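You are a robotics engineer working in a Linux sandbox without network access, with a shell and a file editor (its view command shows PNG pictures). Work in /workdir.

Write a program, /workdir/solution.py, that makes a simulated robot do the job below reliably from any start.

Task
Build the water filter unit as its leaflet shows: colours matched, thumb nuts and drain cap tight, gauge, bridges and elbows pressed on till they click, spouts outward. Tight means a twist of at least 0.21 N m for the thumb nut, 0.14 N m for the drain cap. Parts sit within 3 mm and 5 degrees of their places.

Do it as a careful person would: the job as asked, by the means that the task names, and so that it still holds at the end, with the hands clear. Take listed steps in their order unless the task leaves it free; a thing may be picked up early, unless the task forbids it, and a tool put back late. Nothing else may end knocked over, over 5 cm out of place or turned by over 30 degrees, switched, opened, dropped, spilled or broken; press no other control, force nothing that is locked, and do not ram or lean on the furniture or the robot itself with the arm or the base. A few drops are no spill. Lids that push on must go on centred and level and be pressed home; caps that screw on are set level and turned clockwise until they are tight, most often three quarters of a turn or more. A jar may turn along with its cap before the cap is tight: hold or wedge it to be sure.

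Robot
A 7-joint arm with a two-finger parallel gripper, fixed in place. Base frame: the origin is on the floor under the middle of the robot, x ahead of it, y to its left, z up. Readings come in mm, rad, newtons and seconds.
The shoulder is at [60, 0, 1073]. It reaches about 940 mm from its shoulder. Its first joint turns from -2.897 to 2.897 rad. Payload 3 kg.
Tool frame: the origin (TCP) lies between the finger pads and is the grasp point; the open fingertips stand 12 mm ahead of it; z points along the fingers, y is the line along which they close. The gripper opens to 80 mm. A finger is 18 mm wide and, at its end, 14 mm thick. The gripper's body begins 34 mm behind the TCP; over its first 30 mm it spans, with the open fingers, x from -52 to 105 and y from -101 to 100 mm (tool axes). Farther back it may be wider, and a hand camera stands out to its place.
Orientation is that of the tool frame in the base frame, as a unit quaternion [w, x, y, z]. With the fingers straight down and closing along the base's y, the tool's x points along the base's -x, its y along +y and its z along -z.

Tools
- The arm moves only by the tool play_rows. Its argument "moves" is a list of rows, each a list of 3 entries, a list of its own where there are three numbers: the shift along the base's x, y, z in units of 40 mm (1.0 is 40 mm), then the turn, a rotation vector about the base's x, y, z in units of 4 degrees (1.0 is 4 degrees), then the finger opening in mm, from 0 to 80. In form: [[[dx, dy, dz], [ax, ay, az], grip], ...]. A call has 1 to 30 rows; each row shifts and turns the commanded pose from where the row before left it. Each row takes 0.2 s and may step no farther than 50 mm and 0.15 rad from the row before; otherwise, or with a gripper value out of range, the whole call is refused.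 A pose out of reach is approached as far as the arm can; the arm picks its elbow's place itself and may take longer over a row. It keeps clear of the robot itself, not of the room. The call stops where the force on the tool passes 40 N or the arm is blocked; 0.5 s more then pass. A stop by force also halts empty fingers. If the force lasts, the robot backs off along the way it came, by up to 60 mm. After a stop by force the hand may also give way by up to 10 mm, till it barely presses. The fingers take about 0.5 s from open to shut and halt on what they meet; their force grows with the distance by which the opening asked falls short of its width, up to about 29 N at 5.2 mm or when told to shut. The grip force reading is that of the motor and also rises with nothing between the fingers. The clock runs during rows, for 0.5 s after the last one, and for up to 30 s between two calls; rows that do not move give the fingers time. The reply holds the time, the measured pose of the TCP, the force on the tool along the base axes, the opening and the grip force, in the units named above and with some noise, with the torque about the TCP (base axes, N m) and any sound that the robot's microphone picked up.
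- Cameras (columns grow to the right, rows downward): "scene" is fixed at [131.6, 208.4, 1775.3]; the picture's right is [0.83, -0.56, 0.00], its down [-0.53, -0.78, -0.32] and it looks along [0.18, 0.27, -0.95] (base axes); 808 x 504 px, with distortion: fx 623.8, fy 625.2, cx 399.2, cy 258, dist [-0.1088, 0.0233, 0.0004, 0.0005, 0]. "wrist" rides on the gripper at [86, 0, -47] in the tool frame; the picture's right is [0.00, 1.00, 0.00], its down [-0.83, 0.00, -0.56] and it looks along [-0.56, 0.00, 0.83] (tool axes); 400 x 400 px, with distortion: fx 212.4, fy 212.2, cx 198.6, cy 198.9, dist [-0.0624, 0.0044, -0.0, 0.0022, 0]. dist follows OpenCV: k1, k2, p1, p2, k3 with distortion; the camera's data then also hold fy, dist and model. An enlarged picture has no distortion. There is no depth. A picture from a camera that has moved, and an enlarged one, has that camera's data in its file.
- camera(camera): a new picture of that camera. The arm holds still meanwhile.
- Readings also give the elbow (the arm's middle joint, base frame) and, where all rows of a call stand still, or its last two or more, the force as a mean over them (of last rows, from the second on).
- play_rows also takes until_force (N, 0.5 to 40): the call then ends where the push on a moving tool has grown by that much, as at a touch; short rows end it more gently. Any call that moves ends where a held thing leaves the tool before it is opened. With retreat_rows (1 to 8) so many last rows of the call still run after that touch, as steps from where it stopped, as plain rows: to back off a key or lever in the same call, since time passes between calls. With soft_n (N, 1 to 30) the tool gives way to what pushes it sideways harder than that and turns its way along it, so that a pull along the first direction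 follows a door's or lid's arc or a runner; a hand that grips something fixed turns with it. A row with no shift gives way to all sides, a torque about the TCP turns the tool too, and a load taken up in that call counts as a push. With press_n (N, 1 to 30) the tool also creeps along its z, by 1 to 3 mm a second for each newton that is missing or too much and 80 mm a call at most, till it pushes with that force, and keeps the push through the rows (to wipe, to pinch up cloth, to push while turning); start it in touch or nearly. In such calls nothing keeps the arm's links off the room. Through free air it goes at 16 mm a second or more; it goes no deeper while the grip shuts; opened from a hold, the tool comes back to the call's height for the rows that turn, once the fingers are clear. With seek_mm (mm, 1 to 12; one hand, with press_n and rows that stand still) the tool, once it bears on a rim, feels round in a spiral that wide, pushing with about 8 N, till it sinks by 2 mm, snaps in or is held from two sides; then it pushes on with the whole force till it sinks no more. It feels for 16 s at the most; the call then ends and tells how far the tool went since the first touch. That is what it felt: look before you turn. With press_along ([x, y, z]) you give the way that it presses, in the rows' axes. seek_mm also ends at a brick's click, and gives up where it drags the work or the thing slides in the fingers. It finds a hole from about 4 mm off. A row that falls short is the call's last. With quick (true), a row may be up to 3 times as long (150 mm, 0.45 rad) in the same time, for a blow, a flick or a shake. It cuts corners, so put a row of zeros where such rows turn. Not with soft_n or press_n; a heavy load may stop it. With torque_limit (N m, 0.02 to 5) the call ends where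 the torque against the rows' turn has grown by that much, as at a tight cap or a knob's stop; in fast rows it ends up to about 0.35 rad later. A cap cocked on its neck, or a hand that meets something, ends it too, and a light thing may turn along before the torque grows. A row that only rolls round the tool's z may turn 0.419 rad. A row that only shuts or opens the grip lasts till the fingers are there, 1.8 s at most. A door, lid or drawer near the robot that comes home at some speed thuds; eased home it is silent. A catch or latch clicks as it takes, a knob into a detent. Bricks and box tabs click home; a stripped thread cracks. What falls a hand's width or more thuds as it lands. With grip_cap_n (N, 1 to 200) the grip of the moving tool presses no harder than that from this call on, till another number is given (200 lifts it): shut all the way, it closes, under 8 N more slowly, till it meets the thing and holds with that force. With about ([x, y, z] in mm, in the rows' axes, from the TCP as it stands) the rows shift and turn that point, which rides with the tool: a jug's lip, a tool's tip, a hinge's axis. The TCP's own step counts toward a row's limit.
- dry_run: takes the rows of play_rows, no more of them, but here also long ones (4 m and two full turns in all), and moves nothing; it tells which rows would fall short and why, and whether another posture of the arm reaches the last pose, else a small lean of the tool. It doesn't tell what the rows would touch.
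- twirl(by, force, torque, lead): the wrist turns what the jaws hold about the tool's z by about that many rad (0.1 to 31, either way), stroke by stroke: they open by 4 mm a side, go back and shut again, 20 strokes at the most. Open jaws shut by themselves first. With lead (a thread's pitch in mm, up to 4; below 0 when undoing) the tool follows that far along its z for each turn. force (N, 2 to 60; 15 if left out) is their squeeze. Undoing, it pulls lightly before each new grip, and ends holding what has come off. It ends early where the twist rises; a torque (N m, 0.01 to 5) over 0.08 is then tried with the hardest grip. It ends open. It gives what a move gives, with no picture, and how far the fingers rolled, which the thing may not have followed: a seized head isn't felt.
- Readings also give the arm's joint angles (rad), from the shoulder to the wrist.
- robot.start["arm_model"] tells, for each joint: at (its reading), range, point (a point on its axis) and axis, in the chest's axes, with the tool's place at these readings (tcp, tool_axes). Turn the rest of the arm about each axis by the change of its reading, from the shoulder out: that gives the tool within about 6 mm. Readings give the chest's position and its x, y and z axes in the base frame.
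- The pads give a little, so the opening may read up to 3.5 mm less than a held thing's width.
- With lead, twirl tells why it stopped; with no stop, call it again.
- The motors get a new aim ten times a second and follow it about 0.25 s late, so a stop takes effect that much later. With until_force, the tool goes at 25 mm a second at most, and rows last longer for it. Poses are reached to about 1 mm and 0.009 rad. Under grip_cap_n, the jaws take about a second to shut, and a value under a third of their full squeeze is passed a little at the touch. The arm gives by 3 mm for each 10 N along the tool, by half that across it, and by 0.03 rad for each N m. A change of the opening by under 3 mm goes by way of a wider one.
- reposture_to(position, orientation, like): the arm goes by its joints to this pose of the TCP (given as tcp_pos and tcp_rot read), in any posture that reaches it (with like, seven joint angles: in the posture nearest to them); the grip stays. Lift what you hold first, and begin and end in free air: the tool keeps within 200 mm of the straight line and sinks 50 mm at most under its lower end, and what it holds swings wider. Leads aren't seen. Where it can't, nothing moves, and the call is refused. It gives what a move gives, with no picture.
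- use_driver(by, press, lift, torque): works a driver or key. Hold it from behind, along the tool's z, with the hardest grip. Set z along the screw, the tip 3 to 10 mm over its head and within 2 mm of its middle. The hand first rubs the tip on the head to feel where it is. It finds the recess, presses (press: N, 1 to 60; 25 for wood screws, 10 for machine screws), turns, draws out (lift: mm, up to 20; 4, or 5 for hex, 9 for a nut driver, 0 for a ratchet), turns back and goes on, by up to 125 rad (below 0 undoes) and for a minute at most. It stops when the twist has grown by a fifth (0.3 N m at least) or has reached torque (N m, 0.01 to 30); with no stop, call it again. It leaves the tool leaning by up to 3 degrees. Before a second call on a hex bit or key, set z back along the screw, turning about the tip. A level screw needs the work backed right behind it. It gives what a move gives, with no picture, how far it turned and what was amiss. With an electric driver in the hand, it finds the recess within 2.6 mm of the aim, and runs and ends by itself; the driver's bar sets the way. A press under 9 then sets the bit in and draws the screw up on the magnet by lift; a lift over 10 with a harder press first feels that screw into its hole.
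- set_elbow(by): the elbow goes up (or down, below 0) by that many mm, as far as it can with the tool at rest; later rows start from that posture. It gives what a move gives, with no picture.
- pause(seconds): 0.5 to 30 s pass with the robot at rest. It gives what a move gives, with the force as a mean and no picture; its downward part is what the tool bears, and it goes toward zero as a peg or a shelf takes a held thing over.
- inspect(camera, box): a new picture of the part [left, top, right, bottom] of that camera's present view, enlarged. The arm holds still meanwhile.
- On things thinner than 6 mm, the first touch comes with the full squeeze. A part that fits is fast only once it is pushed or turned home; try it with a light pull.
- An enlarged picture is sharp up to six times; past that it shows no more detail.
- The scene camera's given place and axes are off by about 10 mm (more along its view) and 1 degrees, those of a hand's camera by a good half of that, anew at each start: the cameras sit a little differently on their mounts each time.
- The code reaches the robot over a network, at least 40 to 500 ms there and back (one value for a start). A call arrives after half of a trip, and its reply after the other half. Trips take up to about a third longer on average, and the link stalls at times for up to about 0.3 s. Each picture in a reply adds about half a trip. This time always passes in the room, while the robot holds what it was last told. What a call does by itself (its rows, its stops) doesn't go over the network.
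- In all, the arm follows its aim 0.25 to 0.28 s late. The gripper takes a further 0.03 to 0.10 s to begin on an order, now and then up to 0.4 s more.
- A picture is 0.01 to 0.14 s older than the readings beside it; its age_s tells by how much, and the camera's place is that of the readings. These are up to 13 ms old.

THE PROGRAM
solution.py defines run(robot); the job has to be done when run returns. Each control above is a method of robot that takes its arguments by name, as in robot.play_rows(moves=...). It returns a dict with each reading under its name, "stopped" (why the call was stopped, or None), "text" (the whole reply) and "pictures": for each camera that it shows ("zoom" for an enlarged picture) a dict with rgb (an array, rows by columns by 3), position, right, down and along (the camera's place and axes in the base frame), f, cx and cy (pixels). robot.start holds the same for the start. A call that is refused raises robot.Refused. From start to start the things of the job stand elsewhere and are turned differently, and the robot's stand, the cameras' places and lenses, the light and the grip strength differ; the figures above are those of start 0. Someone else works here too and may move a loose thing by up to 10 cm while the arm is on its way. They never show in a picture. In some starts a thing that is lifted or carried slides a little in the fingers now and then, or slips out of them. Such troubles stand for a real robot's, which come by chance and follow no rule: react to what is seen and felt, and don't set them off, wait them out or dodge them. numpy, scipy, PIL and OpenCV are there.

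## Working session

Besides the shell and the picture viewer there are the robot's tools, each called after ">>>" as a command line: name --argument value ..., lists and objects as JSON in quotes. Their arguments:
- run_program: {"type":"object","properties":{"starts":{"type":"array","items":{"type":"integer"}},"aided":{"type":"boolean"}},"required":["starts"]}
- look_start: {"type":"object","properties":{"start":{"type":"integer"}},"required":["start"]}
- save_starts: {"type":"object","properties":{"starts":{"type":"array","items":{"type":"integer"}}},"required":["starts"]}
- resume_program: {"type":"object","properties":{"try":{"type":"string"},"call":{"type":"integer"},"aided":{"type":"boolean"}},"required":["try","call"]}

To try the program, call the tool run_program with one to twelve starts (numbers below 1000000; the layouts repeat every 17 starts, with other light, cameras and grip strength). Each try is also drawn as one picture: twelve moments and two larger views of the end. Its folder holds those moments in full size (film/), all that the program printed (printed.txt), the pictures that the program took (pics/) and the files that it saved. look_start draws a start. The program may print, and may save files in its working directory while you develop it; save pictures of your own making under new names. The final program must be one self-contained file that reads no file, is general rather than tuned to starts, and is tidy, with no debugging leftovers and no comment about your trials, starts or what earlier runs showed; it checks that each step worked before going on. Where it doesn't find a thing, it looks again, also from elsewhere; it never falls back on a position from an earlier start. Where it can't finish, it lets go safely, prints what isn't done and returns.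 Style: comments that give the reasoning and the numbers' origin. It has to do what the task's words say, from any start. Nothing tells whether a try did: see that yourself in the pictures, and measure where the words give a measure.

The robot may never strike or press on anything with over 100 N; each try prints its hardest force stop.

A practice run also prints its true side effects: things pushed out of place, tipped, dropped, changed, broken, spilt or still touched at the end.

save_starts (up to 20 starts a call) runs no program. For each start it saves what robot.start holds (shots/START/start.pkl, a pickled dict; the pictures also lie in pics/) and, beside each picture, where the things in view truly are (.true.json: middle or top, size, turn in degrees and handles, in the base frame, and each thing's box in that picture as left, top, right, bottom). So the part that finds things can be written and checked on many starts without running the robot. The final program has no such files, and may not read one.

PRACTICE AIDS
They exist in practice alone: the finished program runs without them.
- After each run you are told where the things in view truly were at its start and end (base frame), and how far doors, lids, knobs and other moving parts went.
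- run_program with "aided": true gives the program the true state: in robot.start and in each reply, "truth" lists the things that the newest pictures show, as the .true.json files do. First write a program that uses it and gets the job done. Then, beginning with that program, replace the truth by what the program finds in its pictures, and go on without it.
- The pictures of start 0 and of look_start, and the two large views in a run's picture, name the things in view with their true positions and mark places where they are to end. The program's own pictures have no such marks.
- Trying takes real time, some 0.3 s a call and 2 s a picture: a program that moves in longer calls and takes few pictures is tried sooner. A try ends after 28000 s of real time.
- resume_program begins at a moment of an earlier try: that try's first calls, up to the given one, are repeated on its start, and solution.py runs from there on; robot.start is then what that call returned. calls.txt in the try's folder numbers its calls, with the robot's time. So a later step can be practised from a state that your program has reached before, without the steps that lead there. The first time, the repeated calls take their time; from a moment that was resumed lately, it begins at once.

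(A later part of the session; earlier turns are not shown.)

```bash
cd /workdir; cat src/70_scout.py src/80_job.py
```

```text
# ---------------------------------------------------------------- getting to know the bench

class Scout:
    """Finds the base, the parts and whatever else is in the way."""

    def __init__(self, eyes, pilot):
        self.eyes, self.pilot, self.arm, self.bench = eyes, pilot, pilot.arm, pilot.bench
        self.unsure = []    # guesses at where things that were moved or dropped may be
        self.missed = []    # things that were once taken for gone
        self.sought = []    # the kinds that were still missing after the last search all over the bench
        self.before = None  # a Search in the pictures of the bench as it was at first
        self.yaws = itertools.cycle((-50, 50, 0, -90, 90))

    def look_down_on(self, point, height, yaws=(0,), leans=(-15, -25, -5, 5)):
        """Brings the hand to that height over the bench, or 60 mm more, its camera looking at the point.

        Yaws count in degrees from the arm's own direction; the first that can be reached is taken.
        """
        return self.pilot.visit([
            self.eyes.pose_for(point, hand_axes(self.pilot.bearing(point) + yaw * DEG, lean * DEG), z)
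            for z, yaw, lean in itertools.product(self.bench.level + height + np.array([0, 60]), yaws, leans)])

    def from_three_sides(self, point, height, leans, picture):
        views = [picture() for yaws in ((0, 180), (-80, -50, -110), (80, 50, 110))
                 if self.look_down_on(point, height, yaws, leans)]
        return views or [picture()]

    def search(self, views, thing):
        return Search(views, self.bench.things([thing]), thing.bottom, thing.kind.paints, self.before)

    def locate_base(self):
        """The scene camera shows roughly where the base is, unless the arm is in its way."""
        views = [View(picture) for picture in self.eyes.robot.start["pictures"].values()]
        for view in views:
            view.balance()
        self.arm.fingers(80)
        self.arm.rise(max(self.bench.level + 350 - self.arm.pose.p[2], 0))
        ahead = self.pilot.bearing(self.arm.pose.p)
        for swing in (0, -60, 60, -100, 100):
            if swing:
                yaw = ahead + swing * DEG
                spot = Pose.flat(*self.pilot.chain.shoulder[:2], self.bench.level + 400, yaw)([380, 0, 0])
                self.pilot.visit([Pose(spot, hand_axes(yaw))])
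                views = [self.eyes.scene(), self.eyes.wide()]
            pose = find_base(views, self.bench.level)
            if pose and self.look_down_on(pose.p, 350):
                view = self.eyes.wide()
                view.balance()
                self.eyes.gain = view.gain
                pose = find_base([view], self.bench.level)
                if pose:
                    self.bench.base.pose = pose
                    return
        raise Setback("the base was not found")

    def calibrate(self):
        """Views from all round, and steep and slanted ones, part the camera's errors from the base's."""
        base, views = self.bench.base.pose, []
        for yaws, leans, height in (((0,), (-34, -25, -15), 315), ((-75, -60), (-10, -20, -30), 315),
                                    ((0,), (10, 0), 315), ((50,), (-25, -15, -5), 420),
                                    ((100, 80), (0, -12, -25), 315), ((175, 160), (-20, -30, -40), 315)):
            if self.look_down_on(base(LABEL_SPOTS.mean(0)), height, yaws, leans):
                views += [self.eyes.zoom(base(spot), 45) for spot in LABEL_SPOTS]
        self.bench.base.pose = self.eyes.calibrate(views, base)

    def check_base(self):
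        """Measures the base's place anew from its labels, wherever it has got to."""
        bench = self.bench
        for yaws in ((0, -40, 40), (60, -60, 0), (-60, 0)):
            self.look_down_on(bench.base.pose(LABEL_SPOTS.mean(0)), 350, yaws, (-30, -22, -15))
            rough = find_base([self.eyes.wide()], bench.level) or bench.base.pose
            views = [self.eyes.zoom(rough(spot), 35) for spot in LABEL_SPOTS]
            # The lettering would catch a fit that starts more than 4 mm off.
            starts = [bench.base.pose, find_base(views + [self.eyes.wide()], bench.level) or rough]
            for base in starts:
                x, share = fit(views, BASE.solids, ("red", "blue"), lambda x: base @ Pose.flat(*x[:2], 0, x[2]),
                               np.zeros(3), [5, 5, 0.04], (3, 1.5, 1), bench.hiders([bench.base]))
                if share > 0.8:
                    return bench.move_base(base @ Pose.flat(*x[:2], 0, x[2]))
        raise Setback("the base isn't where it was")

    def tour(self, yaw):
        """Stops at places from which the camera sees the bench all round the base."""
        for aim in ((-290, 130), (-300, -80), (0, -100), (230, -80), (230, 150), (130, 330), (0, 150), (-200, 330)):
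            if self.look_down_on(self.bench.base.pose([*aim, 0]), 370, (yaw, yaw / 2, 0), (-22, -15, -5, 5)):
                yield self.arm.pose

    def survey(self):
        """Finds the parts as they are laid out, and the furniture; gives the pictures."""
        bench, groups = self.bench, []
        for pose in self.tour(0):
            groups.append([self.eyes.wide()])
            # Two steps at right angles let edges of any direction show their parallax.
            for side in (-1, 1):
                self.arm.follow([pose.shifted(pose.R @ [50, side * 35, 0] * [1, 1, 0])])
                groups[-1].append(self.eyes.wide())
        views, doubtful = sum(groups, []), []
        for kind in filter(self.missing, KINDS):
            found = Search(views, bench.things(), bench.level).find(kind, kind.rests[:1], self.near_base)
            for score, thing in found[:self.missing(kind)]:
                (bench.loose if score > SURE else doubtful).append(thing)
        free = Search(views, bench.things(), bench.level).free
        points = np.vstack([stereo_points(group, bench.level, free[group[0]]) for group in groups])
        # A doubtful part counts as furniture till a close look has shown what it is.
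        if doubtful:
            bench.furniture = furniture_relief(points, bench.base.pose, bench.columns())
            self.take_stock(views, None, doubtful)
        bench.furniture = furniture_relief(points, bench.base.pose, bench.columns())
        # The bench goes on behind the base, where the leaflet stands.
        places = [thing.pose.p for thing in bench.things()] + list(bench.base.pose(grid([-160, 160], 200, 0)))
        bench.area = cv2.convexHull(np.float32(places)[:, :2].copy())
        self.before = Search([group[0] for group in groups], bench.things(), bench.level)
        return views

    def near_base(self, place):
        return np.linalg.norm(place - self.bench.base.pose.p) < 560

    def in_open(self, place):
        """The leaflet pictures the parts, and these pictures seem to lie under it."""
        return self.near_base(place) and self.bench.furniture.gaps(np.array([[[*place + 40 * UP, 0]]]))[0] > 0

    def on_unit(self, place):
        return np.all(np.abs(self.bench.base.pose.inv()(place)[:2]) < [170, 70])

    def missing(self, kind):
        return kind.count - sum(thing.kind is kind for thing in self.bench.things())

    def unseen(self, views, things, least):
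        """Those of the things whose place is in sight, but shows too little of their paint."""
        scores = [self.search(views, thing).score(thing) for thing in things]
        return [thing for thing, score in zip(things, scores) if score is not None and score < least]

    def take_stock(self, views, before, guesses=()):
        """Forgets the parts that are gone from their places, and finds missing ones however they lie."""
        bench = self.bench
        for thing in self.unseen(views, bench.loose, 0.3):
            bench.loose.remove(thing)
        for kind in filter(self.missing, KINDS):
            # A guess gets a closer look even if it is out of sight from here, or scores badly.
            found = [(max(self.search(views, thing).score(thing) or 0, 0.4), thing)
                     for thing in guesses if thing.kind is kind]
            for height in (0, PLATE_TOP, SHOULDER, HEAD_TOP):
                search = Search(views, bench.things(), bench.level + height, kind.paints, before)
                found += search.find(kind, kind.rests, self.on_unit if height > PLATE_TOP else self.in_open)
            tried = []
            for score, thing in sorted(found, key=lambda pair: -pair[0]):
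                fresh = all(np.linalg.norm((thing.middle - other)[:2]) > 30 for other in tried)
                if self.missing(kind) and score > 0.3 and fresh and len(tried) < kind.count + 2:
                    tried.append(thing.middle)
                    self.examine(thing)

    def examine(self, rough):
        """Looks closely from three sides at what may be a part, and if it is one, notes how it lies."""
        bench = self.bench
        # Seen steeply, a part's sides mirror the bench and lose their colour.
        views = self.from_three_sides(rough.middle, 220, (0, -8, -16, -25), lambda: self.eyes.zoom(rough.corners, 25))
        search, under = self.search(views, rough), np.array([[[*rough.middle[:2], 0, 15]]])
        levels = [bench.level] + [column[6] for column in bench.columns() if gaps(under, column[None]) < 0]
        thing, merit = search.posed(rough, np.array(levels))
        # A part that is half covered fits badly, but it gives itself away by being new there.
        if merit > 0.8 or merit > 0.62 and search.novelty(thing) > 0.4:
            if thing.pose.tilt < 8 * DEG:
                thing.pose = Pose.about(thing.middle, swing(thing.pose.R[:, 2], UP)) @ thing.pose
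            bench.loose.append(thing)
            # The fingers may brush what it lies against.
            bench.furniture = bench.furniture.without(thing.middle, 40)

    def look_again(self, all_over=False):
        """Looks where something may have changed and, if parts have gone missing, all over the bench."""
        while self.unsure:
            place = np.append(self.unsure[-1].middle[:2], self.bench.level)
            here = [thing for thing in self.unsure if np.linalg.norm((thing.middle - place)[:2]) < 90]
            self.unsure = [thing for thing in self.unsure if thing not in here]
            self.take_stock(self.from_three_sides(place, 280, (-15, -25, -5, 5), self.eyes.wide), self.before, here)
        # A part may lie among things of its own colour, so the second round discounts nothing.
        for before in (self.before, None):
            if all_over or any(self.missing(kind) for kind in KINDS if kind not in self.sought):
                self.take_stock([self.eyes.wide() for _ in self.tour(next(self.yaws))], before)
                all_over = False
        self.sought = list(filter(self.missing, KINDS))

    def lose(self, thing):
        self.bench.loose.remove(thing)
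        self.unsure.append(thing)

    def close_look(self, thing):
        """The part as an enlarged picture shows it, and the share of its outline that fits."""
        search = self.search([self.eyes.zoom(thing.corners, 12)], thing)
        found, share = search.closest(thing)
        if share < 0.7:
            other = search.closest(search.climbed(thing))
            found, share = other if other[1] > share + 0.1 else (found, share)
        return found, share

    def review(self, held=()):
        """Checks that the loose parts round the hand are still where they were; held ones hide them."""
        view = self.eyes.wide()
        view.hiders += held
        # Glare can make a part seem gone from one side, so none is taken for gone twice at a place.
        near = [thing for thing in self.bench.loose if np.linalg.norm((thing.middle - view.tool.p)[:2]) < 200
                and all(np.linalg.norm(thing.middle - other.middle) > 8 for other in self.missed)]
        for thing in self.unseen([view], near, 0.25):
            found, share = self.close_look(thing)
            if share < 0.55 or np.linalg.norm(found.middle - thing.middle) > 8:
                self.missed.append(thing)
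                self.lose(thing)
                raise Setback(f"the {thing.kind.name} has been moved")

    def pinpoint(self, thing):
        """Measures a loose part's place from close by; a plan holds only if it is about as expected."""
        found, share = self.close_look(thing)
        if share < 0.5:
            self.lose(thing)
            raise Setback(f"the {thing.kind.name} isn't where it was")
        turned = wrap(rotvec(found.pose.R @ thing.pose.R.T)[2], thing.period or 2 * np.pi)
        shift = np.linalg.norm(found.middle - thing.middle)
        thing.pose = Pose.about(found.middle, (turned - rotvec(found.pose.R @ thing.pose.R.T)[2]) * UP) @ found.pose
        if shift > 10 or abs(turned) > 12 * DEG:
            raise Setback(f"the {thing.kind.name} stands otherwise than it seemed")

    def socket_colours(self, views):
        """The cartridges' colours from IN to OUT; black is the socket that shows none of the others."""
        votes = {}
        for x, colour in itertools.product(SOCKET_XS, CARTRIDGES):
            points = self.bench.base.pose(25 * circle(24) + [x, ROW_Y, SOCKET_TOP])
            votes[x, colour] = colour in HUES and sum(
                likeness(view.sample(uv[None]), colour).mean()
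                for view in views for uv in [view.project(points)] if view.inside(uv).all())
        colours = max(itertools.permutations(CARTRIDGES),
                      key=lambda order: sum(votes[pair] for pair in zip(SOCKET_XS, order)))
        for socket, colour in zip(SOCKETS, colours):
            socket.colour = colour
        return colours
# ---------------------------------------------------------------- the job

# How much may go by without a part being fitted: a move counts 1, a setback 4, a dead end 14.
PATIENCE = 45


class Job:
    def __init__(self, robot):
        self.arm = Arm(robot)
        self.bench = Bench(self.arm.chain.shoulder)
        self.pilot = Pilot(self.arm, self.bench)
        self.scout, self.planner = Scout(Eyes(robot, self.arm), self.pilot), Planner(self.pilot)
        self.hand = Hand(self.scout)
        self.fitter = Fitter(self.hand)
        self.steps, self.patience = None, PATIENCE

    def prepare(self):
        self.scout.locate_base()
        self.scout.calibrate()
        self.steps = leaflet(self.scout.socket_colours(self.scout.survey()))
        self.scout.look_again()

    def advance(self):
        self.patience -= 1
        move = self.planner.next_move(self.steps)
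        if not move:
            self.patience -= 9
            self.scout.look_again(all_over=True)
            raise Setback("no way to go on")
        self.carry_out(move)
        if self.scout.unsure:
            self.scout.look_again()

    def carry_out(self, move):
        hand, reach = self.hand, move.pick
        try:
            if not move.grip:
                return hand.topple(move.stroke)
            if not hand.held:
                hand.take(move)
            if move.stroke:
                reach = move.stroke.start
                hand.rake(move.stroke)
            reach = move.place
            if not move.step:
                return hand.set_down(move)
            self.fitter.fit(move)
        except Setback:
            self.pilot.spurned.append(reach.tool)
            self.scout.unsure.append(move.thing)
            raise
        self.patience = PATIENCE
        self.steps[0].remove(move.step)
        group_done = not self.steps[0]
        self.steps = [group for group in self.steps if group]
        # Tightening may turn the base.
        if group_done or move.step.kind.twist:
            self.scout.check_base()

    def recover(self):
        """Empties the hand and looks at what has become of things."""
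        hand = self.hand
        self.planner.checked.clear()
        hand.back_off()
        if hand.held:
            move = self.planner.putting_down(hand.origin, Grip(hand.held.pose.inv(), hand.width, 0))
            self.carry_out(move)
            # How it was seen may have been at fault, so it is looked at afresh.
            if move.thing.stands:
                self.scout.lose(self.bench.loose[-1])
        if self.steps is not None:
            self.scout.check_base()
            self.scout.look_again()

    def work(self):
        shaken = False
        while self.steps != [] and self.patience > 0:
            try:
                if shaken:
                    self.recover()
                shaken = False
                self.advance() if self.steps else self.prepare()
            except Setback as setback:
                print("Setback:", setback)
                self.patience, shaken = self.patience - 4, True

    def leave(self):
        """Lets go of what is still held, lifts the hand clear and tells what isn't done."""
        self.hand.back_off()
        if self.hand.held:
            self.hand.touch_down()
        self.arm.rise(max(self.bench.level + 300 - self.arm.pose.p[2], 0))
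        left = ["all of it"] if self.steps is None else [step.kind.name for group in self.steps for step in group]
        left += self.fitter.flaws
        print("Not done: " + ", ".join(left) if left else "Done: the filter unit is built.")


def run(robot):
    job = Job(robot)
    job.work()
    job.leave()
```

```bash
cd /workdir; cat src/72_hands.py; cat dev/wrap.py; cat dev/x_drop.py; cat dev/ev.sh; cat dev/build.sh
```

```text
# ---------------------------------------------------------------- handling the parts

class Hand:
    """Takes a part, keeps track of how it sits in the fingers, and sets it down."""

    def __init__(self, scout):
        self.scout, self.pilot = scout, scout.pilot
        self.arm, self.eyes, self.bench = scout.arm, scout.eyes, scout.bench
        self.held = None    # a Thing, placed in the tool's frame
        self.origin = None  # the same part where it was taken from
        self.width = 0

    @property
    def load(self):
        """Balls round what is held."""
        corners = self.held.corners if self.held else np.zeros((0, 3))
        return np.append(corners, np.full((len(corners), 1), 2), 1)

    @property
    def carried(self):
        return Thing(self.held.kind, self.arm.pose @ self.held.pose)

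    def holds(self):
        """Whether the fingers are shut on something; a ring's 7.8 mm may read as 4.3."""
        return self.arm.grip == 0 and self.arm.width > 3

    def check_holds(self):
        if not self.holds():
            raise Setback(f"the {self.held.kind.name} slipped out")

    def come_over(self, tool, q, height):
        """Comes to a pose that much higher than the tool's, or to one over all loose parts."""
        lowest = np.min(self.load[:, :3] @ tool.R[2], initial=-FINGERTIP)
        self.pilot.travel(tool, q, max(height, self.bench.level + OVERHEAD - tool.p[2] - lowest), self.load)

    def lower(self, goal, *settling):
        """Goes down to the goal, feeling for anything in the way."""
        over = Pose((*goal.p[:2], self.arm.pose.p[2]), goal.R)
        if not (self.arm.follow([over, goal.raised(2)], 15, until_force=3.5) and self.arm.settle(goal, *settling)):
            raise Setback("something was in the way")

    def grasp(self, move):
        arm, thing, pick = self.arm, move.thing, move.pick
        # Of the poses in which the part looks the same, this is the one that the grip refers to.
        hold = move.grip.pose @ pick.off
        thing.pose = pick.tool @ hold.inv()
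        # The fingers spread only where the plan has room for that.
        arm.fingers(min(arm.grip, pick.opening))
        self.come_over(pick.tool, pick.q, 50)
        arm.fingers(pick.opening)
        self.scout.review()
        # The last look is taken with the fingertips just over the part.
        self.lower(pick.tool.raised(max(thing.top - pick.tool.p[2] + 20, 5)), 1.5)
        self.scout.pinpoint(thing)
        self.lower(thing.pose @ hold, 0.8)
        arm.fingers(0)
        # The pads give by up to 3.5 mm; a fallen part may shift as they shut, or swivel only once it is lifted.
        low, high = (move.grip.width - 4.5, move.grip.width + 2) if thing.stands else (3, pick.opening - 6)
        if not low < arm.width < high:
            arm.fingers(pick.opening)
            raise Setback(f"the fingers missed the {thing.kind.name}")
        self.width = min(arm.width, move.grip.width + 2)

    def take(self, move):
        arm, thing = self.arm, move.thing
        self.grasp(move)
        arm.rest()
        # Shutting has centred the part between the pads, and squared it with them.
        grip = thing.pose @ move.grip.pose
        side = arm.pose.R[:, 1] * [1, 1, 0]
        twist = rotvec(arm.pose.R @ grip.R.T)[2]
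        squared = Pose(grip.p + side * (side @ (arm.pose.p - grip.p)), turn(twist * UP) @ grip.R)
        self.origin = Thing(thing.kind, squared @ move.grip.pose.inv())
        self.bench.loose.remove(thing)
        self.held = Thing(thing.kind, arm.pose.inv() @ self.origin.pose)
        # A slow start lets the part settle in the pads. The heaviest weighs 2.2 N.
        if not (arm.rise(10, 5, until_force=9) and self.holds()):
            raise Setback(f"the {thing.kind.name} didn't come up")

    def check_hold(self):
        """Follows a part that has slid in the pads: mostly downward, hardly across or round their axis."""
        self.check_holds()
        kind, held = self.held.kind, self.held.pose
        view = self.eyes.zoom(self.carried.corners, 12)
        down = unit(-view.tool.R[2] * [1, 0, 1])
        # A slide along the line of sight doesn't show.
        if abs(unit(self.held.middle - self.eyes.mount.p) @ down) > 0.85:
            return

        def slid(x):
            across = np.cross([0, 1, 0], down)
            return Pose(x[0] * across + x[1] * down, turn([0, x[2], 0])) @ held @ Pose.flat(0, 0, 0, x[3])

        # An elbow can turn in the pads, which shows if its spout is on the camera's side.
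        prior = [0.5, 3, 0.02, 0.05 * (kind in ELBOWS.values() and held.R[0, 0] > 0.5)]
        x, share = max((fit([view], kind.solids, kind.paints, lambda x: view.tool @ slid(x), [0, start, 0, 0], prior,
                            (3, 1.5, 1, 0.8), self.bench.hiders()) for start in (0, 4, 8, 12, -4)),
                       key=lambda found: found[1] - 0.012 * abs(found[0][1]))
        # The picture tells a slide to about 2 mm and 3 or 4 degrees; the grasp itself is known better than that.
        moved = share > 0.5 and (abs(x[1]) > 2.6 or abs(x[2]) > 3.5 * DEG)
        self.held.pose = slid(x * [moved, moved, moved, share > 0.6 and abs(x[3]) > 4.5 * DEG])

    def open(self):
        self.arm.fingers(self.width + RELEASE + 1.5)

    def let_go(self):
        """Opens and rises clear of the part; gives it as it was let go."""
        thing, self.held = self.carried, None
        self.open()
        self.arm.rise(max(thing.top - self.arm.pose.p[2] + 22, 5), 8)
        return thing

    def touch_down(self):
        """Lowers the held part, feeling for the bench or whatever else is under it, and lets go."""
        self.arm.rise(min(self.bench.level + 14 - self.carried.bottom, 0), 5, until_force=2)
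        if not self.arm.state["stopped"]:
            hand = in_frames(HAND_BALLS, *stacked([self.arm.pose]))[0]
            room = np.min(hand[:, 2] - hand[:, 3]) - self.bench.level
            self.arm.rise(-min(22, room - 6), 1, until_force=2)
        return self.let_go()

    def set_down(self, move):
        """Puts the held part on the bench."""
        self.come_over(move.place.tool, move.place.q, 30)
        self.scout.review(self.carried.hiders)
        self.check_hold()
        # An unseen slide may have let the part down by 12 mm.
        tool = move.goal @ self.held.pose.inv() if move.thing.stands else move.place.tool
        self.lower(tool.raised(14), 1.5)
        thing = self.touch_down().settled(np.array([self.bench.level]))
        (self.bench.loose if move.thing.stands else self.scout.unsure).append(thing)

    def back_off(self):
        """Draws back from whatever went wrong. What is stuck is left there, what is gone will be looked for."""
        arm, unsure = self.arm, self.scout.unsure
        # Under 10 N, even a weak grip doesn't slide off.
        free = arm.rise(35, 4, until_force=9)
        if self.held and not self.holds():
            # A drop is noticed late, so the part may lie anywhere along its way.
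            way = (arm.pose.p - self.origin.middle) * [1, 1, 0]
            unsure += [Thing(self.held.kind, self.origin.pose.shifted(share * way)) for share in (0, 1, 0.5)]
            self.held = None
        elif self.held and not free:
            unsure.append(self.let_go())

    def rake(self, stroke):
        """Pushes a part along the bench with the foot of the held cartridge."""
        arm, foot = self.arm, stroke.start.tool @ stroke.grip.pose.inv()
        self.come_over(stroke.start.tool, stroke.start.q, 50)
        self.scout.review(self.carried.hiders)
        self.check_hold()
        self.lower(foot.raised(12) @ self.held.pose.inv(), 1.5)
        # The cartridge may have slid in the pads, so the bench is felt for.
        arm.rise(-13 - SKIM, 1, until_force=2)
        arm.rise(SKIM + 0.5, 2)
        if not arm.follow([arm.pose.shifted(stroke.way)], 5, until_force=5):
            self.scout.lose(stroke.thing)
            raise Setback(f"the {stroke.thing.kind.name} wouldn't slide")
        stroke.thing.pose = stroke.moved
        self.scout.lose(stroke.thing)
        arm.follow([arm.pose.shifted(-RUN_UP * unit(stroke.way))], 5)

    def topple(self, stroke):
        """Tips a part over with the shut fingertips."""
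        arm, thing = self.arm, stroke.thing
        start = thing.pose.inv() @ stroke.start.tool
        arm.fingers(0)
        self.come_over(stroke.start.tool, stroke.start.q, 50)
        self.scout.pinpoint(thing)
        self.lower(thing.pose @ start, 0.8)
        thing.pose = stroke.moved
        self.scout.lose(thing)
        if not arm.follow([arm.pose.shifted(stroke.way)], 3, until_force=8):
            raise Setback(f"the {thing.kind.name} wouldn't tip")
        arm.rise(30)


class Fitter:
    """Puts the held part on its seat and makes it fast."""

    def __init__(self, hand):
        self.hand, self.scout, self.pilot = hand, hand.scout, hand.pilot
        self.arm, self.eyes, self.bench = hand.arm, hand.eyes, hand.bench
        self.flaws = []  # what is on its seat, but not as it should be

    def aim(self, step, seat):
        """The seat as a close look at what carries it shows it."""
        bench = self.bench
        host = next(thing for thing in bench.things() if thing.kind is step.host)
        mouth = seat.p + (bench.level + step.mouth - seat.p[2]) * UP
        view = self.eyes.zoom(mouth, 50)

        def shift(x):
            return Pose.about(mouth, x[2] * UP).shifted([x[0], x[1], 0])

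        x, share = fit([view], host.kind.solids, host.kind.paints, lambda x: shift(x) @ host.pose, np.zeros(3),
                       [1.5, 1.5, 0.003], (3, 1.5, 0.8, 0.6), bench.hiders([host]) + self.hand.carried.hiders)
        if share < 0.33 or np.linalg.norm(x[:2]) > 4:
            raise Setback(f"the {step.kind.name}'s seat isn't where it was")
        return shift(x) @ seat if share > 0.55 else seat

    def fit(self, move):
        hand, step, seat, q = self.hand, move.step, move.goal, move.place.q
        kind, depth = step.kind, step.mouth - step.seat.p[2]
        if kind.twist:
            start, stroke = self.pilot.widest_roll(move.place.tool, q, move.place.opening, max(move.place.cost, 0.5))
            seat, q = seat @ Pose.flat(0, 0, 0, -start), q + start * np.eye(7)[6]
        hand.come_over(seat @ hand.held.pose.inv(), q, depth + 30)
        hand.lower(seat.raised(depth + 28) @ hand.held.pose.inv(), 1.5)
        hand.check_hold()
        if kind is not HEAD:
            seat = self.aim(step, seat)
        holes = hand.held.pose(grid({HEAD: POST_XS, BRIDGE: (-16, 16)}.get(kind, 0), 0, 0))
        hand.lower(seat.raised(depth + 3) @ hand.held.pose.inv(), 0.6, holes)
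        clicks = self.arm.clicks
        self.enter(kind, seat, depth)
        if kind.twist:
            self.screw(kind, seat, q, stroke)
        elif step.clicks:
            self.snap(kind, seat, clicks)
        else:
            self.push(kind, seat)
        tool, thing = self.arm.pose, Thing(kind, seat)
        hand.let_go()
        if kind in ELBOWS.values():
            self.align(thing, tool)
        self.bench.fitted.append(thing)
        if not (kind.twist or step.clicks):
            self.verify(thing)

    def short(self, seat):
        return self.hand.carried.pose.p[2] - seat.p[2]

    def stuck(self, seat, height):
        """Whether the part is more than that over its seat, even if it has slid in the pads."""
        if self.short(seat) > height:
            self.hand.check_hold()
        return self.short(seat) > height

    def press(self, force, rows, **how):
        self.arm.stand(rows, press_n=force, press_along=[0, 0, -1], **how)
        self.hand.check_holds()

    def enter(self, kind, seat, depth):
        """Gets the part's hole over its peg, or its foot into its socket."""
        # A light press goes by about 2 mm a row; a hard one would go faster, and land with a knock.
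        self.press(4, 5 + int(np.clip(self.short(seat) / 1.7, 0, 25)))
        for _ in range(2):
            if self.short(seat) > depth - 3.5:
                self.press(6 if kind.twist else 9, 10, seek_mm=4)
        if self.stuck(seat, depth - 3):
            raise Setback(f"the {kind.name} didn't find its seat")

    def push(self, kind, seat):
        for force in (7, 7, 10, 13, 16):
            self.press(force, 7)
            if self.short(seat) < 1.5:
                return
        if self.stuck(seat, 5):
            raise Setback(f"the {kind.name} stuck {self.short(seat):.0f} mm over its seat")

    def resists(self):
        """Whether the part stays put under a light pull."""
        self.press(1, 5)
        return not self.arm.rise(4, 0.5, until_force=5) and self.hand.holds()

    def snap(self, kind, seat, clicks):
        """A firm push follows the click, and grows while there is none."""
        for force in (9, 13, 18, 18):
            self.press(force, 7)
            if self.arm.clicks > clicks:
                return
            # The push also bends the arm sideways, by 0.15 mm a newton, which cants the part.
            self.arm.play([(np.array(self.arm.state["force"]) * [0.2, 0.2, 0], np.zeros(3))])
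        # The microphone may have missed it.
        if self.stuck(seat, 2) or not self.resists():
            raise Setback(f"the {kind.name} didn't click")

    def verify(self, thing):
        """Parts that neither click nor get tight are seen to sit on their seats, if need be from another side."""
        for yaw in (None, 0, 70, -70):
            if yaw is None or self.scout.look_down_on(thing.middle, 290, [yaw], (0, -10)):
                x, share = fit([self.eyes.zoom(thing.corners, 12)], thing.kind.solids, thing.kind.paints,
                               thing.pose.shifted, np.zeros(3), [0.7, 0.7, 5], (4, 2, 1, 0.8),
                               self.bench.hiders([thing]))
                if share > 0.42 and x[2] < 3:
                    return
        self.bench.fitted.remove(thing)
        self.scout.unsure.append(thing)
        raise Setback(f"the {thing.kind.name} doesn't sit on its seat")

    def align(self, thing, tool):
        """An elbow whose spout is seen to be askew is taken again, turned, which pops it loose, and pressed anew."""
        arm, hand, seat = self.arm, self.hand, thing.pose
        for _ in range(3):
            x, share = fit([self.eyes.zoom(thing.corners, 12)], thing.kind.solids, thing.kind.paints,
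                           lambda x: seat @ Pose.flat(*x), np.zeros(4), [1, 1, 1, 0.3], (5, 3, 1.5, 0.8),
                           self.bench.hiders())
            # Of the 5 degrees allowed, 1.5 are left for the picture's error.
            if share < 0.6 or abs(x[3]) < 3.5 * DEG:
                return
            hand.lower(tool, 0.8)
            arm.fingers(0)
            hand.held = Thing(thing.kind, arm.pose.inv() @ seat @ Pose.flat(0, 0, 0, x[3]))
            # The pads yield by some degrees before it comes loose, so it is turned too far and back.
            self.roll(seat.p, x[3] + np.sign(x[3]) * 8 * DEG, 2 * DEG)
< truncated lines 307-317 >
...):
        arm, hand, twists = self.arm, self.hand, []
        regrip = Pose(seat.p + (kind.grips[0] + 1) * UP, (seat @ hand.held.pose.inv()).R)

        def turned():
            # The last joint does most of the roll, so it tells which turn the hand is in.
            rolled = arm.q[6] - q[6]
            return rolled + wrap(rotvec(regrip.R @ arm.pose.R.T)[2] - rolled)

        # A nut takes six turns, the cap three.
        for _ in range(int(20 * np.pi / stroke) + 3):
            free = self.roll(seat.p, stroke - turned(), 0.13, press_n=2, torque_limit=0.1)
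            if not free and self.tighten(kind, seat, stroke - turned(), twists):
                return
            hand.open()
            self.roll(seat.p, -turned(), 0.13)
            arm.settle(regrip, 1)
            arm.fingers(0)
            hand.check_holds()
        if not self.resists():
            raise Setback(f"the {kind.name} didn't take its thread")
        self.flaws.append(f"a {kind.name} didn't get tight")

    def tighten(self, kind, seat, room, twists):
        """Turns on in small steps till the twist is well over the one asked for; twists gathers the excess."""
        for _ in range(int(min(room, 60 * DEG) / (2.5 * DEG))):
            self.roll(seat.p, 2.5 * DEG, 1.3 * DEG)
            twists.append(self.arm.state["torque"][2] - kind.twist)
            # Readings scatter by 0.03 N m; from about 0.4 N m on, the base turns along.
            if twists[-1] > 0.16 or np.sum(np.greater(twists, 0.08)) > 1:
                return True
        # A weak grip skips over the flutes before that.
        return len(twists) >= 24 and np.percentile(twists[-24:], 75) > 0.03
# ======== development wrapper (never part of the final file)
import pickle as _pickle, traceback as _tb, time as _time, sys as _sys, os as _os, glob as _glob
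np.set_printoptions(precision=2, suppress=True, linewidth=170)
DEV = {'cl': [], 'calls': [], 'fits': [], 'marks': []}
_KN = {k.name: k for k in KINDS + [BASE]}
_print, _out = print, open('dev.txt', 'w')
def print(*a, **k):
    if a and re.match('Setback|Not done|Done|\ncpu|\nCRASH', str(a[0])):
        _print('[%d]' % _n(), *[str(x).strip() for x in a]); _print('\n**[%d]' % _n(), *a, file=_out, flush=True, end='')
    else: _print(*a, **k, file=_out, flush=True)
def _v(a, n=1): return '(' + ','.join('%.*f' % (n, x) for x in a) + ')'
def _n(): return len(DEV['calls']) - 1
class _Spy:
    def __init__(s, robot):
        s._r = robot; s.start = robot.start; s.Refused = robot.Refused
        s._log('start', {}, robot.start)
    def _log(s, name, kw, r):
        r = dict(r)
        if r.get('pictures'):
            r['pictures'] = {k: {**p, 'rgb': cv2.imencode('.png', np.ascontiguousarray(p['rgb']))[1]} for k, p in r['pictures'].items()}
        f = _sys._getframe(2); where = []
        while f and len(where) < 9:
            where.append(f.f_code.co_name); f = f.f_back
        DEV['calls'].append((name, kw, r, where))
    def __getattr__(s, name):
        def f(**kw):
            try: r = getattr(s._r, name)(**kw)
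            except s.Refused as e:
                print('   REFUSED', name, str(e)[:200]); DEV['calls'].append((name, kw, {'refused': str(e)}, [])); raise
            s._log(name, kw, r)
            notes = [l for l in r['text'].split('\n') if re.search('heard|leant|blocked|left the|slid', l) and 'as far along' not in l and l != 'heard: snap']
            if 'seek_mm' in kw: print(' SEEK', end='')
            if r.get('stopped') and not re.search('as much as was asked|amount asked|it sank and bears', r['stopped']): notes.append(r['stopped'])
            if notes: print(' !![%d %s]' % (_n(), name[:6]), *[n[:110] for n in dict.fromkeys(notes)], end='')
            return r
        return f
_fit0 = fit
def fit(views, solids, paints, pose_of, start, prior, *a, **k):
    x, share = _fit0(views, solids, paints, pose_of, start, prior, *a, **k)
    names = []; f = _sys._getframe(1)
    while f and len(names) < 4: names.append(f.f_code.co_name); f = f.f_back
    who = 'hold' if 'check_hold' in names else 'exam' if 'examine' in names else names[0]
    if len(views) <= 3 and 'find' not in names:
        hid = a[1] if len(a) > 1 else ()
        try: P, N, C = outline(views[0], placed(solids, pose_of(x)) + views[0].near(np.vstack([s.points for s in placed(solids, pose_of(x))]), list(hid) + views[0].hiders, 20), paints); uv = views[0].project(P)
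        except Exception: uv = np.zeros((0, 2))
        tag = {'refined': 'pin', 'check_base': 'base', 'verify': 'ver'}.get(who, who)
        if tag == 'hold': DEV['hold'].append((_n(), tag, x, share, uv))
        elif 'closest' in names: DEV['cl'].append((_n(), tag, x, share, uv))
        elif tag != 'exam':
            DEV['fits'].append((_n(), tag, x, share, uv))
            print(' %s%s%.2f' % (tag, _v(x if tag == 'ver' else list(x[:2]) + [a for a in x[-1:] / DEG if abs(a) > .25]), share), end='')
    return x, share
def _truth(thing, T):
    mid = thing.middle
    t = min(T, key=lambda t: np.linalg.norm(t['centre'] - mid) + 99 * (thing.kind.name.split()[-1] not in t['name']))
    return t, t['centre'] - mid
_T = lambda t: (t.kind.name, t.pose.p, t.pose.R)
_check_hold = Hand.check_hold
def _check_hold2(h):
    DEV['hold'] = []; before = h.held.pose; was = _T(h.held); _check_hold(h)
    DEV.setdefault('holds', []).append((_n(), was, [_T(t) for t in h.bench.things()], 'check_hold'))
    if DEV['hold']:
        r = max(DEV['hold'], key=lambda r: r[3] - .012 * abs(r[2][1])); DEV['fits'].append(r); x = r[2]
        print(' hold%s%.2f%s' % (_v([x[0], x[1]] + [a for a in x[2:] / DEG if a]), r[3], '*APPLIED' * bool(np.abs(before.p - h.held.pose.p).max() > .5)), end='')
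    else: print(' hold-skip', end='')
    T = DEV['calls'][-1][2].get('truth')
    if T:
        t, d = _truth(h.carried, T)
        if 40 > np.linalg.norm(d) and (np.linalg.norm(d) > 2.2 or abs(t['tilt'] - h.carried.pose.tilt / DEG) > 1.5): print(' TRUE%s t%s' % (_v(d), t['tilt']), end='')
Hand.check_hold = _check_hold2
_close_look = Scout.close_look
def _close_look2(s, thing):
    DEV['cl'] = []; found, share = _close_look(s, thing); DEV['fits'].append(max(DEV['cl'], key=lambda r: r[3]))
    print(' pin%s%.2f' % (_v(list((found.middle - thing.middle)[:2]) + [a for a in [rotvec(found.pose.R @ thing.pose.R.T)[2] / DEG] if abs(a) > .25]), share), end=''); return found, share
Scout.close_look = _close_look2
_examine, _posed = Scout.examine, Search.posed
def _posed2(s, *a):
    r = _posed(s, *a); DEV['posed'] = r; DEV['sc'] = s.score(r[0]); DEV['nov'] = s.novelty(r[0]); return r
def _examine2(s, rough):
    n = len(s.bench.loose); _examine(s, rough); Bi = s.bench.base.pose.inv(); T = DEV['calls'][-1][2].get('truth')
    t, m = DEV.pop('posed')
    print('\n  #%d exam %s%s t%.0f ->' % (_n(), rough.kind.name, _v(Bi(rough.middle), 0), rough.pose.tilt / DEG), '%s t%.0f m%.2f sc%.2f new%.2f %s' % (_v(Bi(t.middle), 0), t.pose.tilt / DEG, m, DEV['sc'] or 0, DEV['nov'], 'YES' if len(s.bench.loose) > n else 'no'), end='')
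    if T:
        t, d = _truth(t, T); print(' TRUE%s t%s' % (_v(d), t['tilt']), end='')
Scout.examine, Search.posed = _examine2, _posed2
_stock = Scout.take_stock
def _stock2(s, views, *a):
    m = [k.name for k in KINDS if s.missing(k)]; _stock(s, views, *a); n = [k.name for k in KINDS if s.missing(k)]
    if m or n or len(views) > 3: print('\n#%d survey' % _n(), len(views), m, '->', n, end='')
Scout.take_stock = _stock2
_survey = Scout.survey
def _survey2(s):
    r = _survey(s); DEV['before'] = [(v.rgb, v.given.p, v.given.R, v.pose.p, v.pose.R, v.tool.p, v.tool.R) for v in s.before.free]
    DEV['first'] = [_T(t) for t in s.bench.things()]; return r
Scout.survey = _survey2
def _state(job):
    b, e, p = job.bench, job.scout.eyes, job.planner
    T = lambda t: (t.kind.name, t.pose.p, t.pose.R)
    colours = job.__dict__.get('_colours')
    return dict(base=T(b.base), loose=[T(t) for t in b.loose], fitted=[T(t) for t in b.fitted], area=b.area,
                furniture=(b.furniture.frame.p, b.furniture.frame.R, b.furniture.tops),
                eyes=dict(fix=e.fix, offset=e.offset, gain=e.gain), mount=(e.mount.p, e.mount.R), lens=DEV['lens'], start=DEV['start'],
                steps=[[(s.kind.name, s.seat.p, s.seat.R, s.mouth, s.host.name) for s in g] for g in job.steps], time=job.arm.state['time_s'], call=_n(), q=job.arm.q)
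def _restore(job, D):
    b, e = job.bench, job.scout.eyes
    T = lambda t: Thing(_KN[t[0]], Pose(t[1], t[2]))
    b.base, b.loose, b.fitted, b.area = T(D['base']), [T(t) for t in D['loose']], [T(t) for t in D['fitted']], D['area']
    b.furniture = Relief(Pose(*D['furniture'][:2]), D['furniture'][2])
    for sock, c in zip(SOCKETS, ('orange', 'black', 'teal', 'green')): sock.colour = c
    e.__dict__.update(D['eyes']); e.mount = Pose(*D['mount'])
    L = _pickle.load(open('/workdir/dev/resume_before.pkl', 'rb')); views = []
    for rgb, gp, gR, p, R, tp, tR in L['before']:
        v = View({**DEV['lens'], 'rgb': rgb}); v.given, v.pose, v.tool = Pose(gp, gR), Pose(p, R), Pose(tp, tR)
        v.hiders = placed(finger_solids(80), v.tool, hide=True); v.balance(e.gain); views.append(v)
    job.scout.before = Search(views, [T(t) for t in L['first']], b.level); DEV['before'], DEV['first'] = L['before'], L['first']
    job.steps = [[Step(_KN[k], Pose(p, R), m, _KN[h]) for k, p, R, m, h in g] for g in D['steps']]
_advance, _carry, _init = Job.advance, Job.carry_out, Job.__init__
def _advance2(job):
    DEV['marks'].append(_state(job)); _advance(job)
def _carry2(job, m):
    Bi = job.bench.base.pose.inv()
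    if not m.grip: print('\n#%d TOPPLE c%.1f' % (_n(), m.cost), end=''); DEV['move'] = m; return _carry(job, m)
    print('\n#%d %s%s%s c%.1f L%d s%.1f%s' % (_n(), m.thing.kind.name + ' FALLEN' * (not m.thing.stands), _v(Bi(m.thing.pose.p)[:2], 0), '' if m.step else '>' + _v(Bi(m.goal.p)[:2], 0), m.cost, 180.5 - m.pick.tool.tilt / DEG, m.pick.q[2], ' SW%s' % _v([m.pick.off.p[1], np.linalg.norm(rotvec(m.pick.off.R)) / DEG], 0) * bool(m.pick.off.p[1] or m.pick.off.R[0, 0] < .999) + ' ROLL' * bool(abs(m.pick.tool.R[2, 1]) > .1)), end='')
    if m.stroke: k = m.stroke; print(' RAKE %s%s>%s c%.1f L%d slant%d' % (k.thing.kind.name, _v(Bi(k.thing.pose.p)[:2], 0), _v(Bi(k.moved.p)[:2], 0), k.cost, 180.5 - k.start.tool.tilt / DEG, .5 + (k.start.tool @ k.grip.pose.inv()).tilt / DEG), end='')
    DEV['move'] = m; _carry(job, m)
def _init2(job, robot):
    found = None
    if robot.start['time_s'] > 0:
        files = _glob.glob('/workdir/dev/resume.pkl'); pass
        found = min(_pickle.load(open(files[0], 'rb')), key=lambda D: np.abs(D['q'] - robot.start['joint angles']).max())
        print('mark', found['call'], np.abs(found['q'] - robot.start['joint angles']).max())
        robot.start = {**robot.start, 'pictures': {'wrist': found['lens']}, 'arm_model': found['start']['arm_model']}
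    DEV['lens'] = robot.start['pictures']['wrist']; DEV['start'] = {k: v for k, v in robot.start.items() if k not in ('pictures', 'truth')}
    _init(job, robot); DEV['job'] = job
    if found: _restore(job, found); DEV['survey'] = found['eyes']
Job.advance, Job.carry_out, Job.__init__ = _advance2, _carry2, _init2
_tighten, _let_go = Fitter.tighten, Hand.let_go
def _let_go2(h):
    m = DEV['move']
    if m.step and 'fit' == _sys._getframe(1).f_code.co_name: print(' end%s' % _v(h.bench.base.pose.R.T @ (h.carried.pose.p - _sys._getframe(1).f_locals['seat'].p)), end='')
    return _let_go(h)
Hand.let_go = _let_go2
def _tighten2(f, *a):
    n = _n(); r = _tighten(f, *a)
    print(' T%s%s' % (_v([c[2]['torque'][2] * 100 for c in DEV['calls'][n:] if 'torque' in c[2]], 0), r), end=''); return r
Fitter.tighten = _tighten2
_run = run
def run(robot):
    t0 = _time.process_time()
    try: _run(_Spy(robot))
    except Exception: print('\nCRASH ' + ' < '.join('%s:%d' % (f.name, f.lineno) for f in _tb.extract_tb(_sys.exc_info()[2])[::-1][:6]), repr(_sys.exc_info()[1]))
    finally:
        DEV.pop('move', 0); job = DEV.pop('job'); e = job.scout.eyes; DEV['survey'] = dict(fix=e.fix, offset=e.offset, gain=e.gain, base=(job.bench.base.pose.p, job.bench.base.pose.R))
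        _pickle.dump(DEV['marks'], open('marks.pkl', 'wb'))
        _pickle.dump(DEV, open('log.pkl', 'wb')); import resource; print('\ncpu %.0f s, rss %d, calls %d, pictures %d' % (_time.process_time() - t0, resource.getrusage(0).ru_maxrss // 1024, len(DEV['calls']), sum(bool(c[2].get('pictures')) for c in DEV['calls'])))
# dev only: lets parts fall on purpose, to practise the recovery
_adv = Job.advance
DROPS = {'todo': None, 'n': 0}
def _adv2(job):
    b, arm = job.bench, job.arm
    rng = DROPS.setdefault('rng', np.random.default_rng(int(abs(DEV['start']['joint angles'][0]) * 1e4) + SEED))
    if DROPS['todo'] is None:
        DROPS['todo'] = ['cartridge'] + list(rng.permutation(['gauge', 'cap', 'bridge', 'nut', 'ring', 'elbow']))[:NDROP - 1]
    trouble = any(not t.stands for t in b.loose) or any(job.scout.missing(k) for k in KINDS)
    if trouble and DROPS['n'] < 7:
        DROPS['n'] += 1; return _adv(job)
    if trouble: print('\n** GAVE UP', end=''); job.patience = 0; return
    if not DROPS['todo']: print('\n** ALL RIGHTED', end=''); job.patience = 0; return
    DEV['marks'].append(_state(job)); job.patience = PATIENCE; DROPS['n'] = 0
    name = DROPS['todo'].pop(0)
    moves = [job.planner.taking(t) for t in b.loose if t.kind.name.endswith(name)]
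    m = cheapest(moves)
    if m.cost > 1: return
    DEV['move'] = m; print('\n** #%d DROPPING' % _n(), m.thing.kind.name, _v(b.base.pose.inv()(m.thing.middle), 0), end='')
    job.hand.take(m)
    tall = name == 'cartridge'; arm.rise(25 if tall else 130); pose = arm.pose
    for _ in range(60):
        spin = pose.R[:, 1] * rng.choice([-1, 1]) * (rng.uniform(18, 25) if tall else rng.uniform(30, 60)) * DEG
        goal = Pose(pose.p, turn(spin) @ pose.R); q, ok = arm.chain.solve(*stacked([goal]), arm.q, drift=True)
        if ok[0] and job.pilot.room(job.pilot.balls(q, 60), b.columns(), 20)[0] > 8:
            if not tall or job.pilot.room(np.insert((goal @ job.hand.held.pose)(m.thing.kind.corners), 3, 0, 1)[None], b.columns(), 9)[0] > 3: arm.follow([goal]); break
    arm.fingers(arm.width + 30); arm.rise(40); arm.follow([Pose(arm.pose.p, pose.R)]); arm.fingers(0)
    job.scout.unsure.append(m.thing)
    raise Setback('dropped on purpose')
Job.advance = _adv2
SEED, NDROP = 0, 4
#!/bin/bash
# shows only the notable lines of a run's dev.txt
grep -E '\*\*|!!|exam|survey|RAKE|FALLEN|TRUE|APPLIED|SEEK' runs/$1/dev.txt | grep -vE '^\*\*\[[0-9]+\] *$' | cut -c1-${2:-300}
#!/bin/bash
# build.sh [dev files...]: concatenates src/*.py (and the given dev files) into solution.py
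cd /workdir; python3 - "$@" <<'PY'
import glob,sys
open('solution.py','w').write('\n\n\n'.join(open(f).read().strip('\n') for f in sorted(glob.glob('src/*.py'))+sys.argv[1:])+'\n')
PY
python3 -m py_compile solution.py && wc -l solution.py
```

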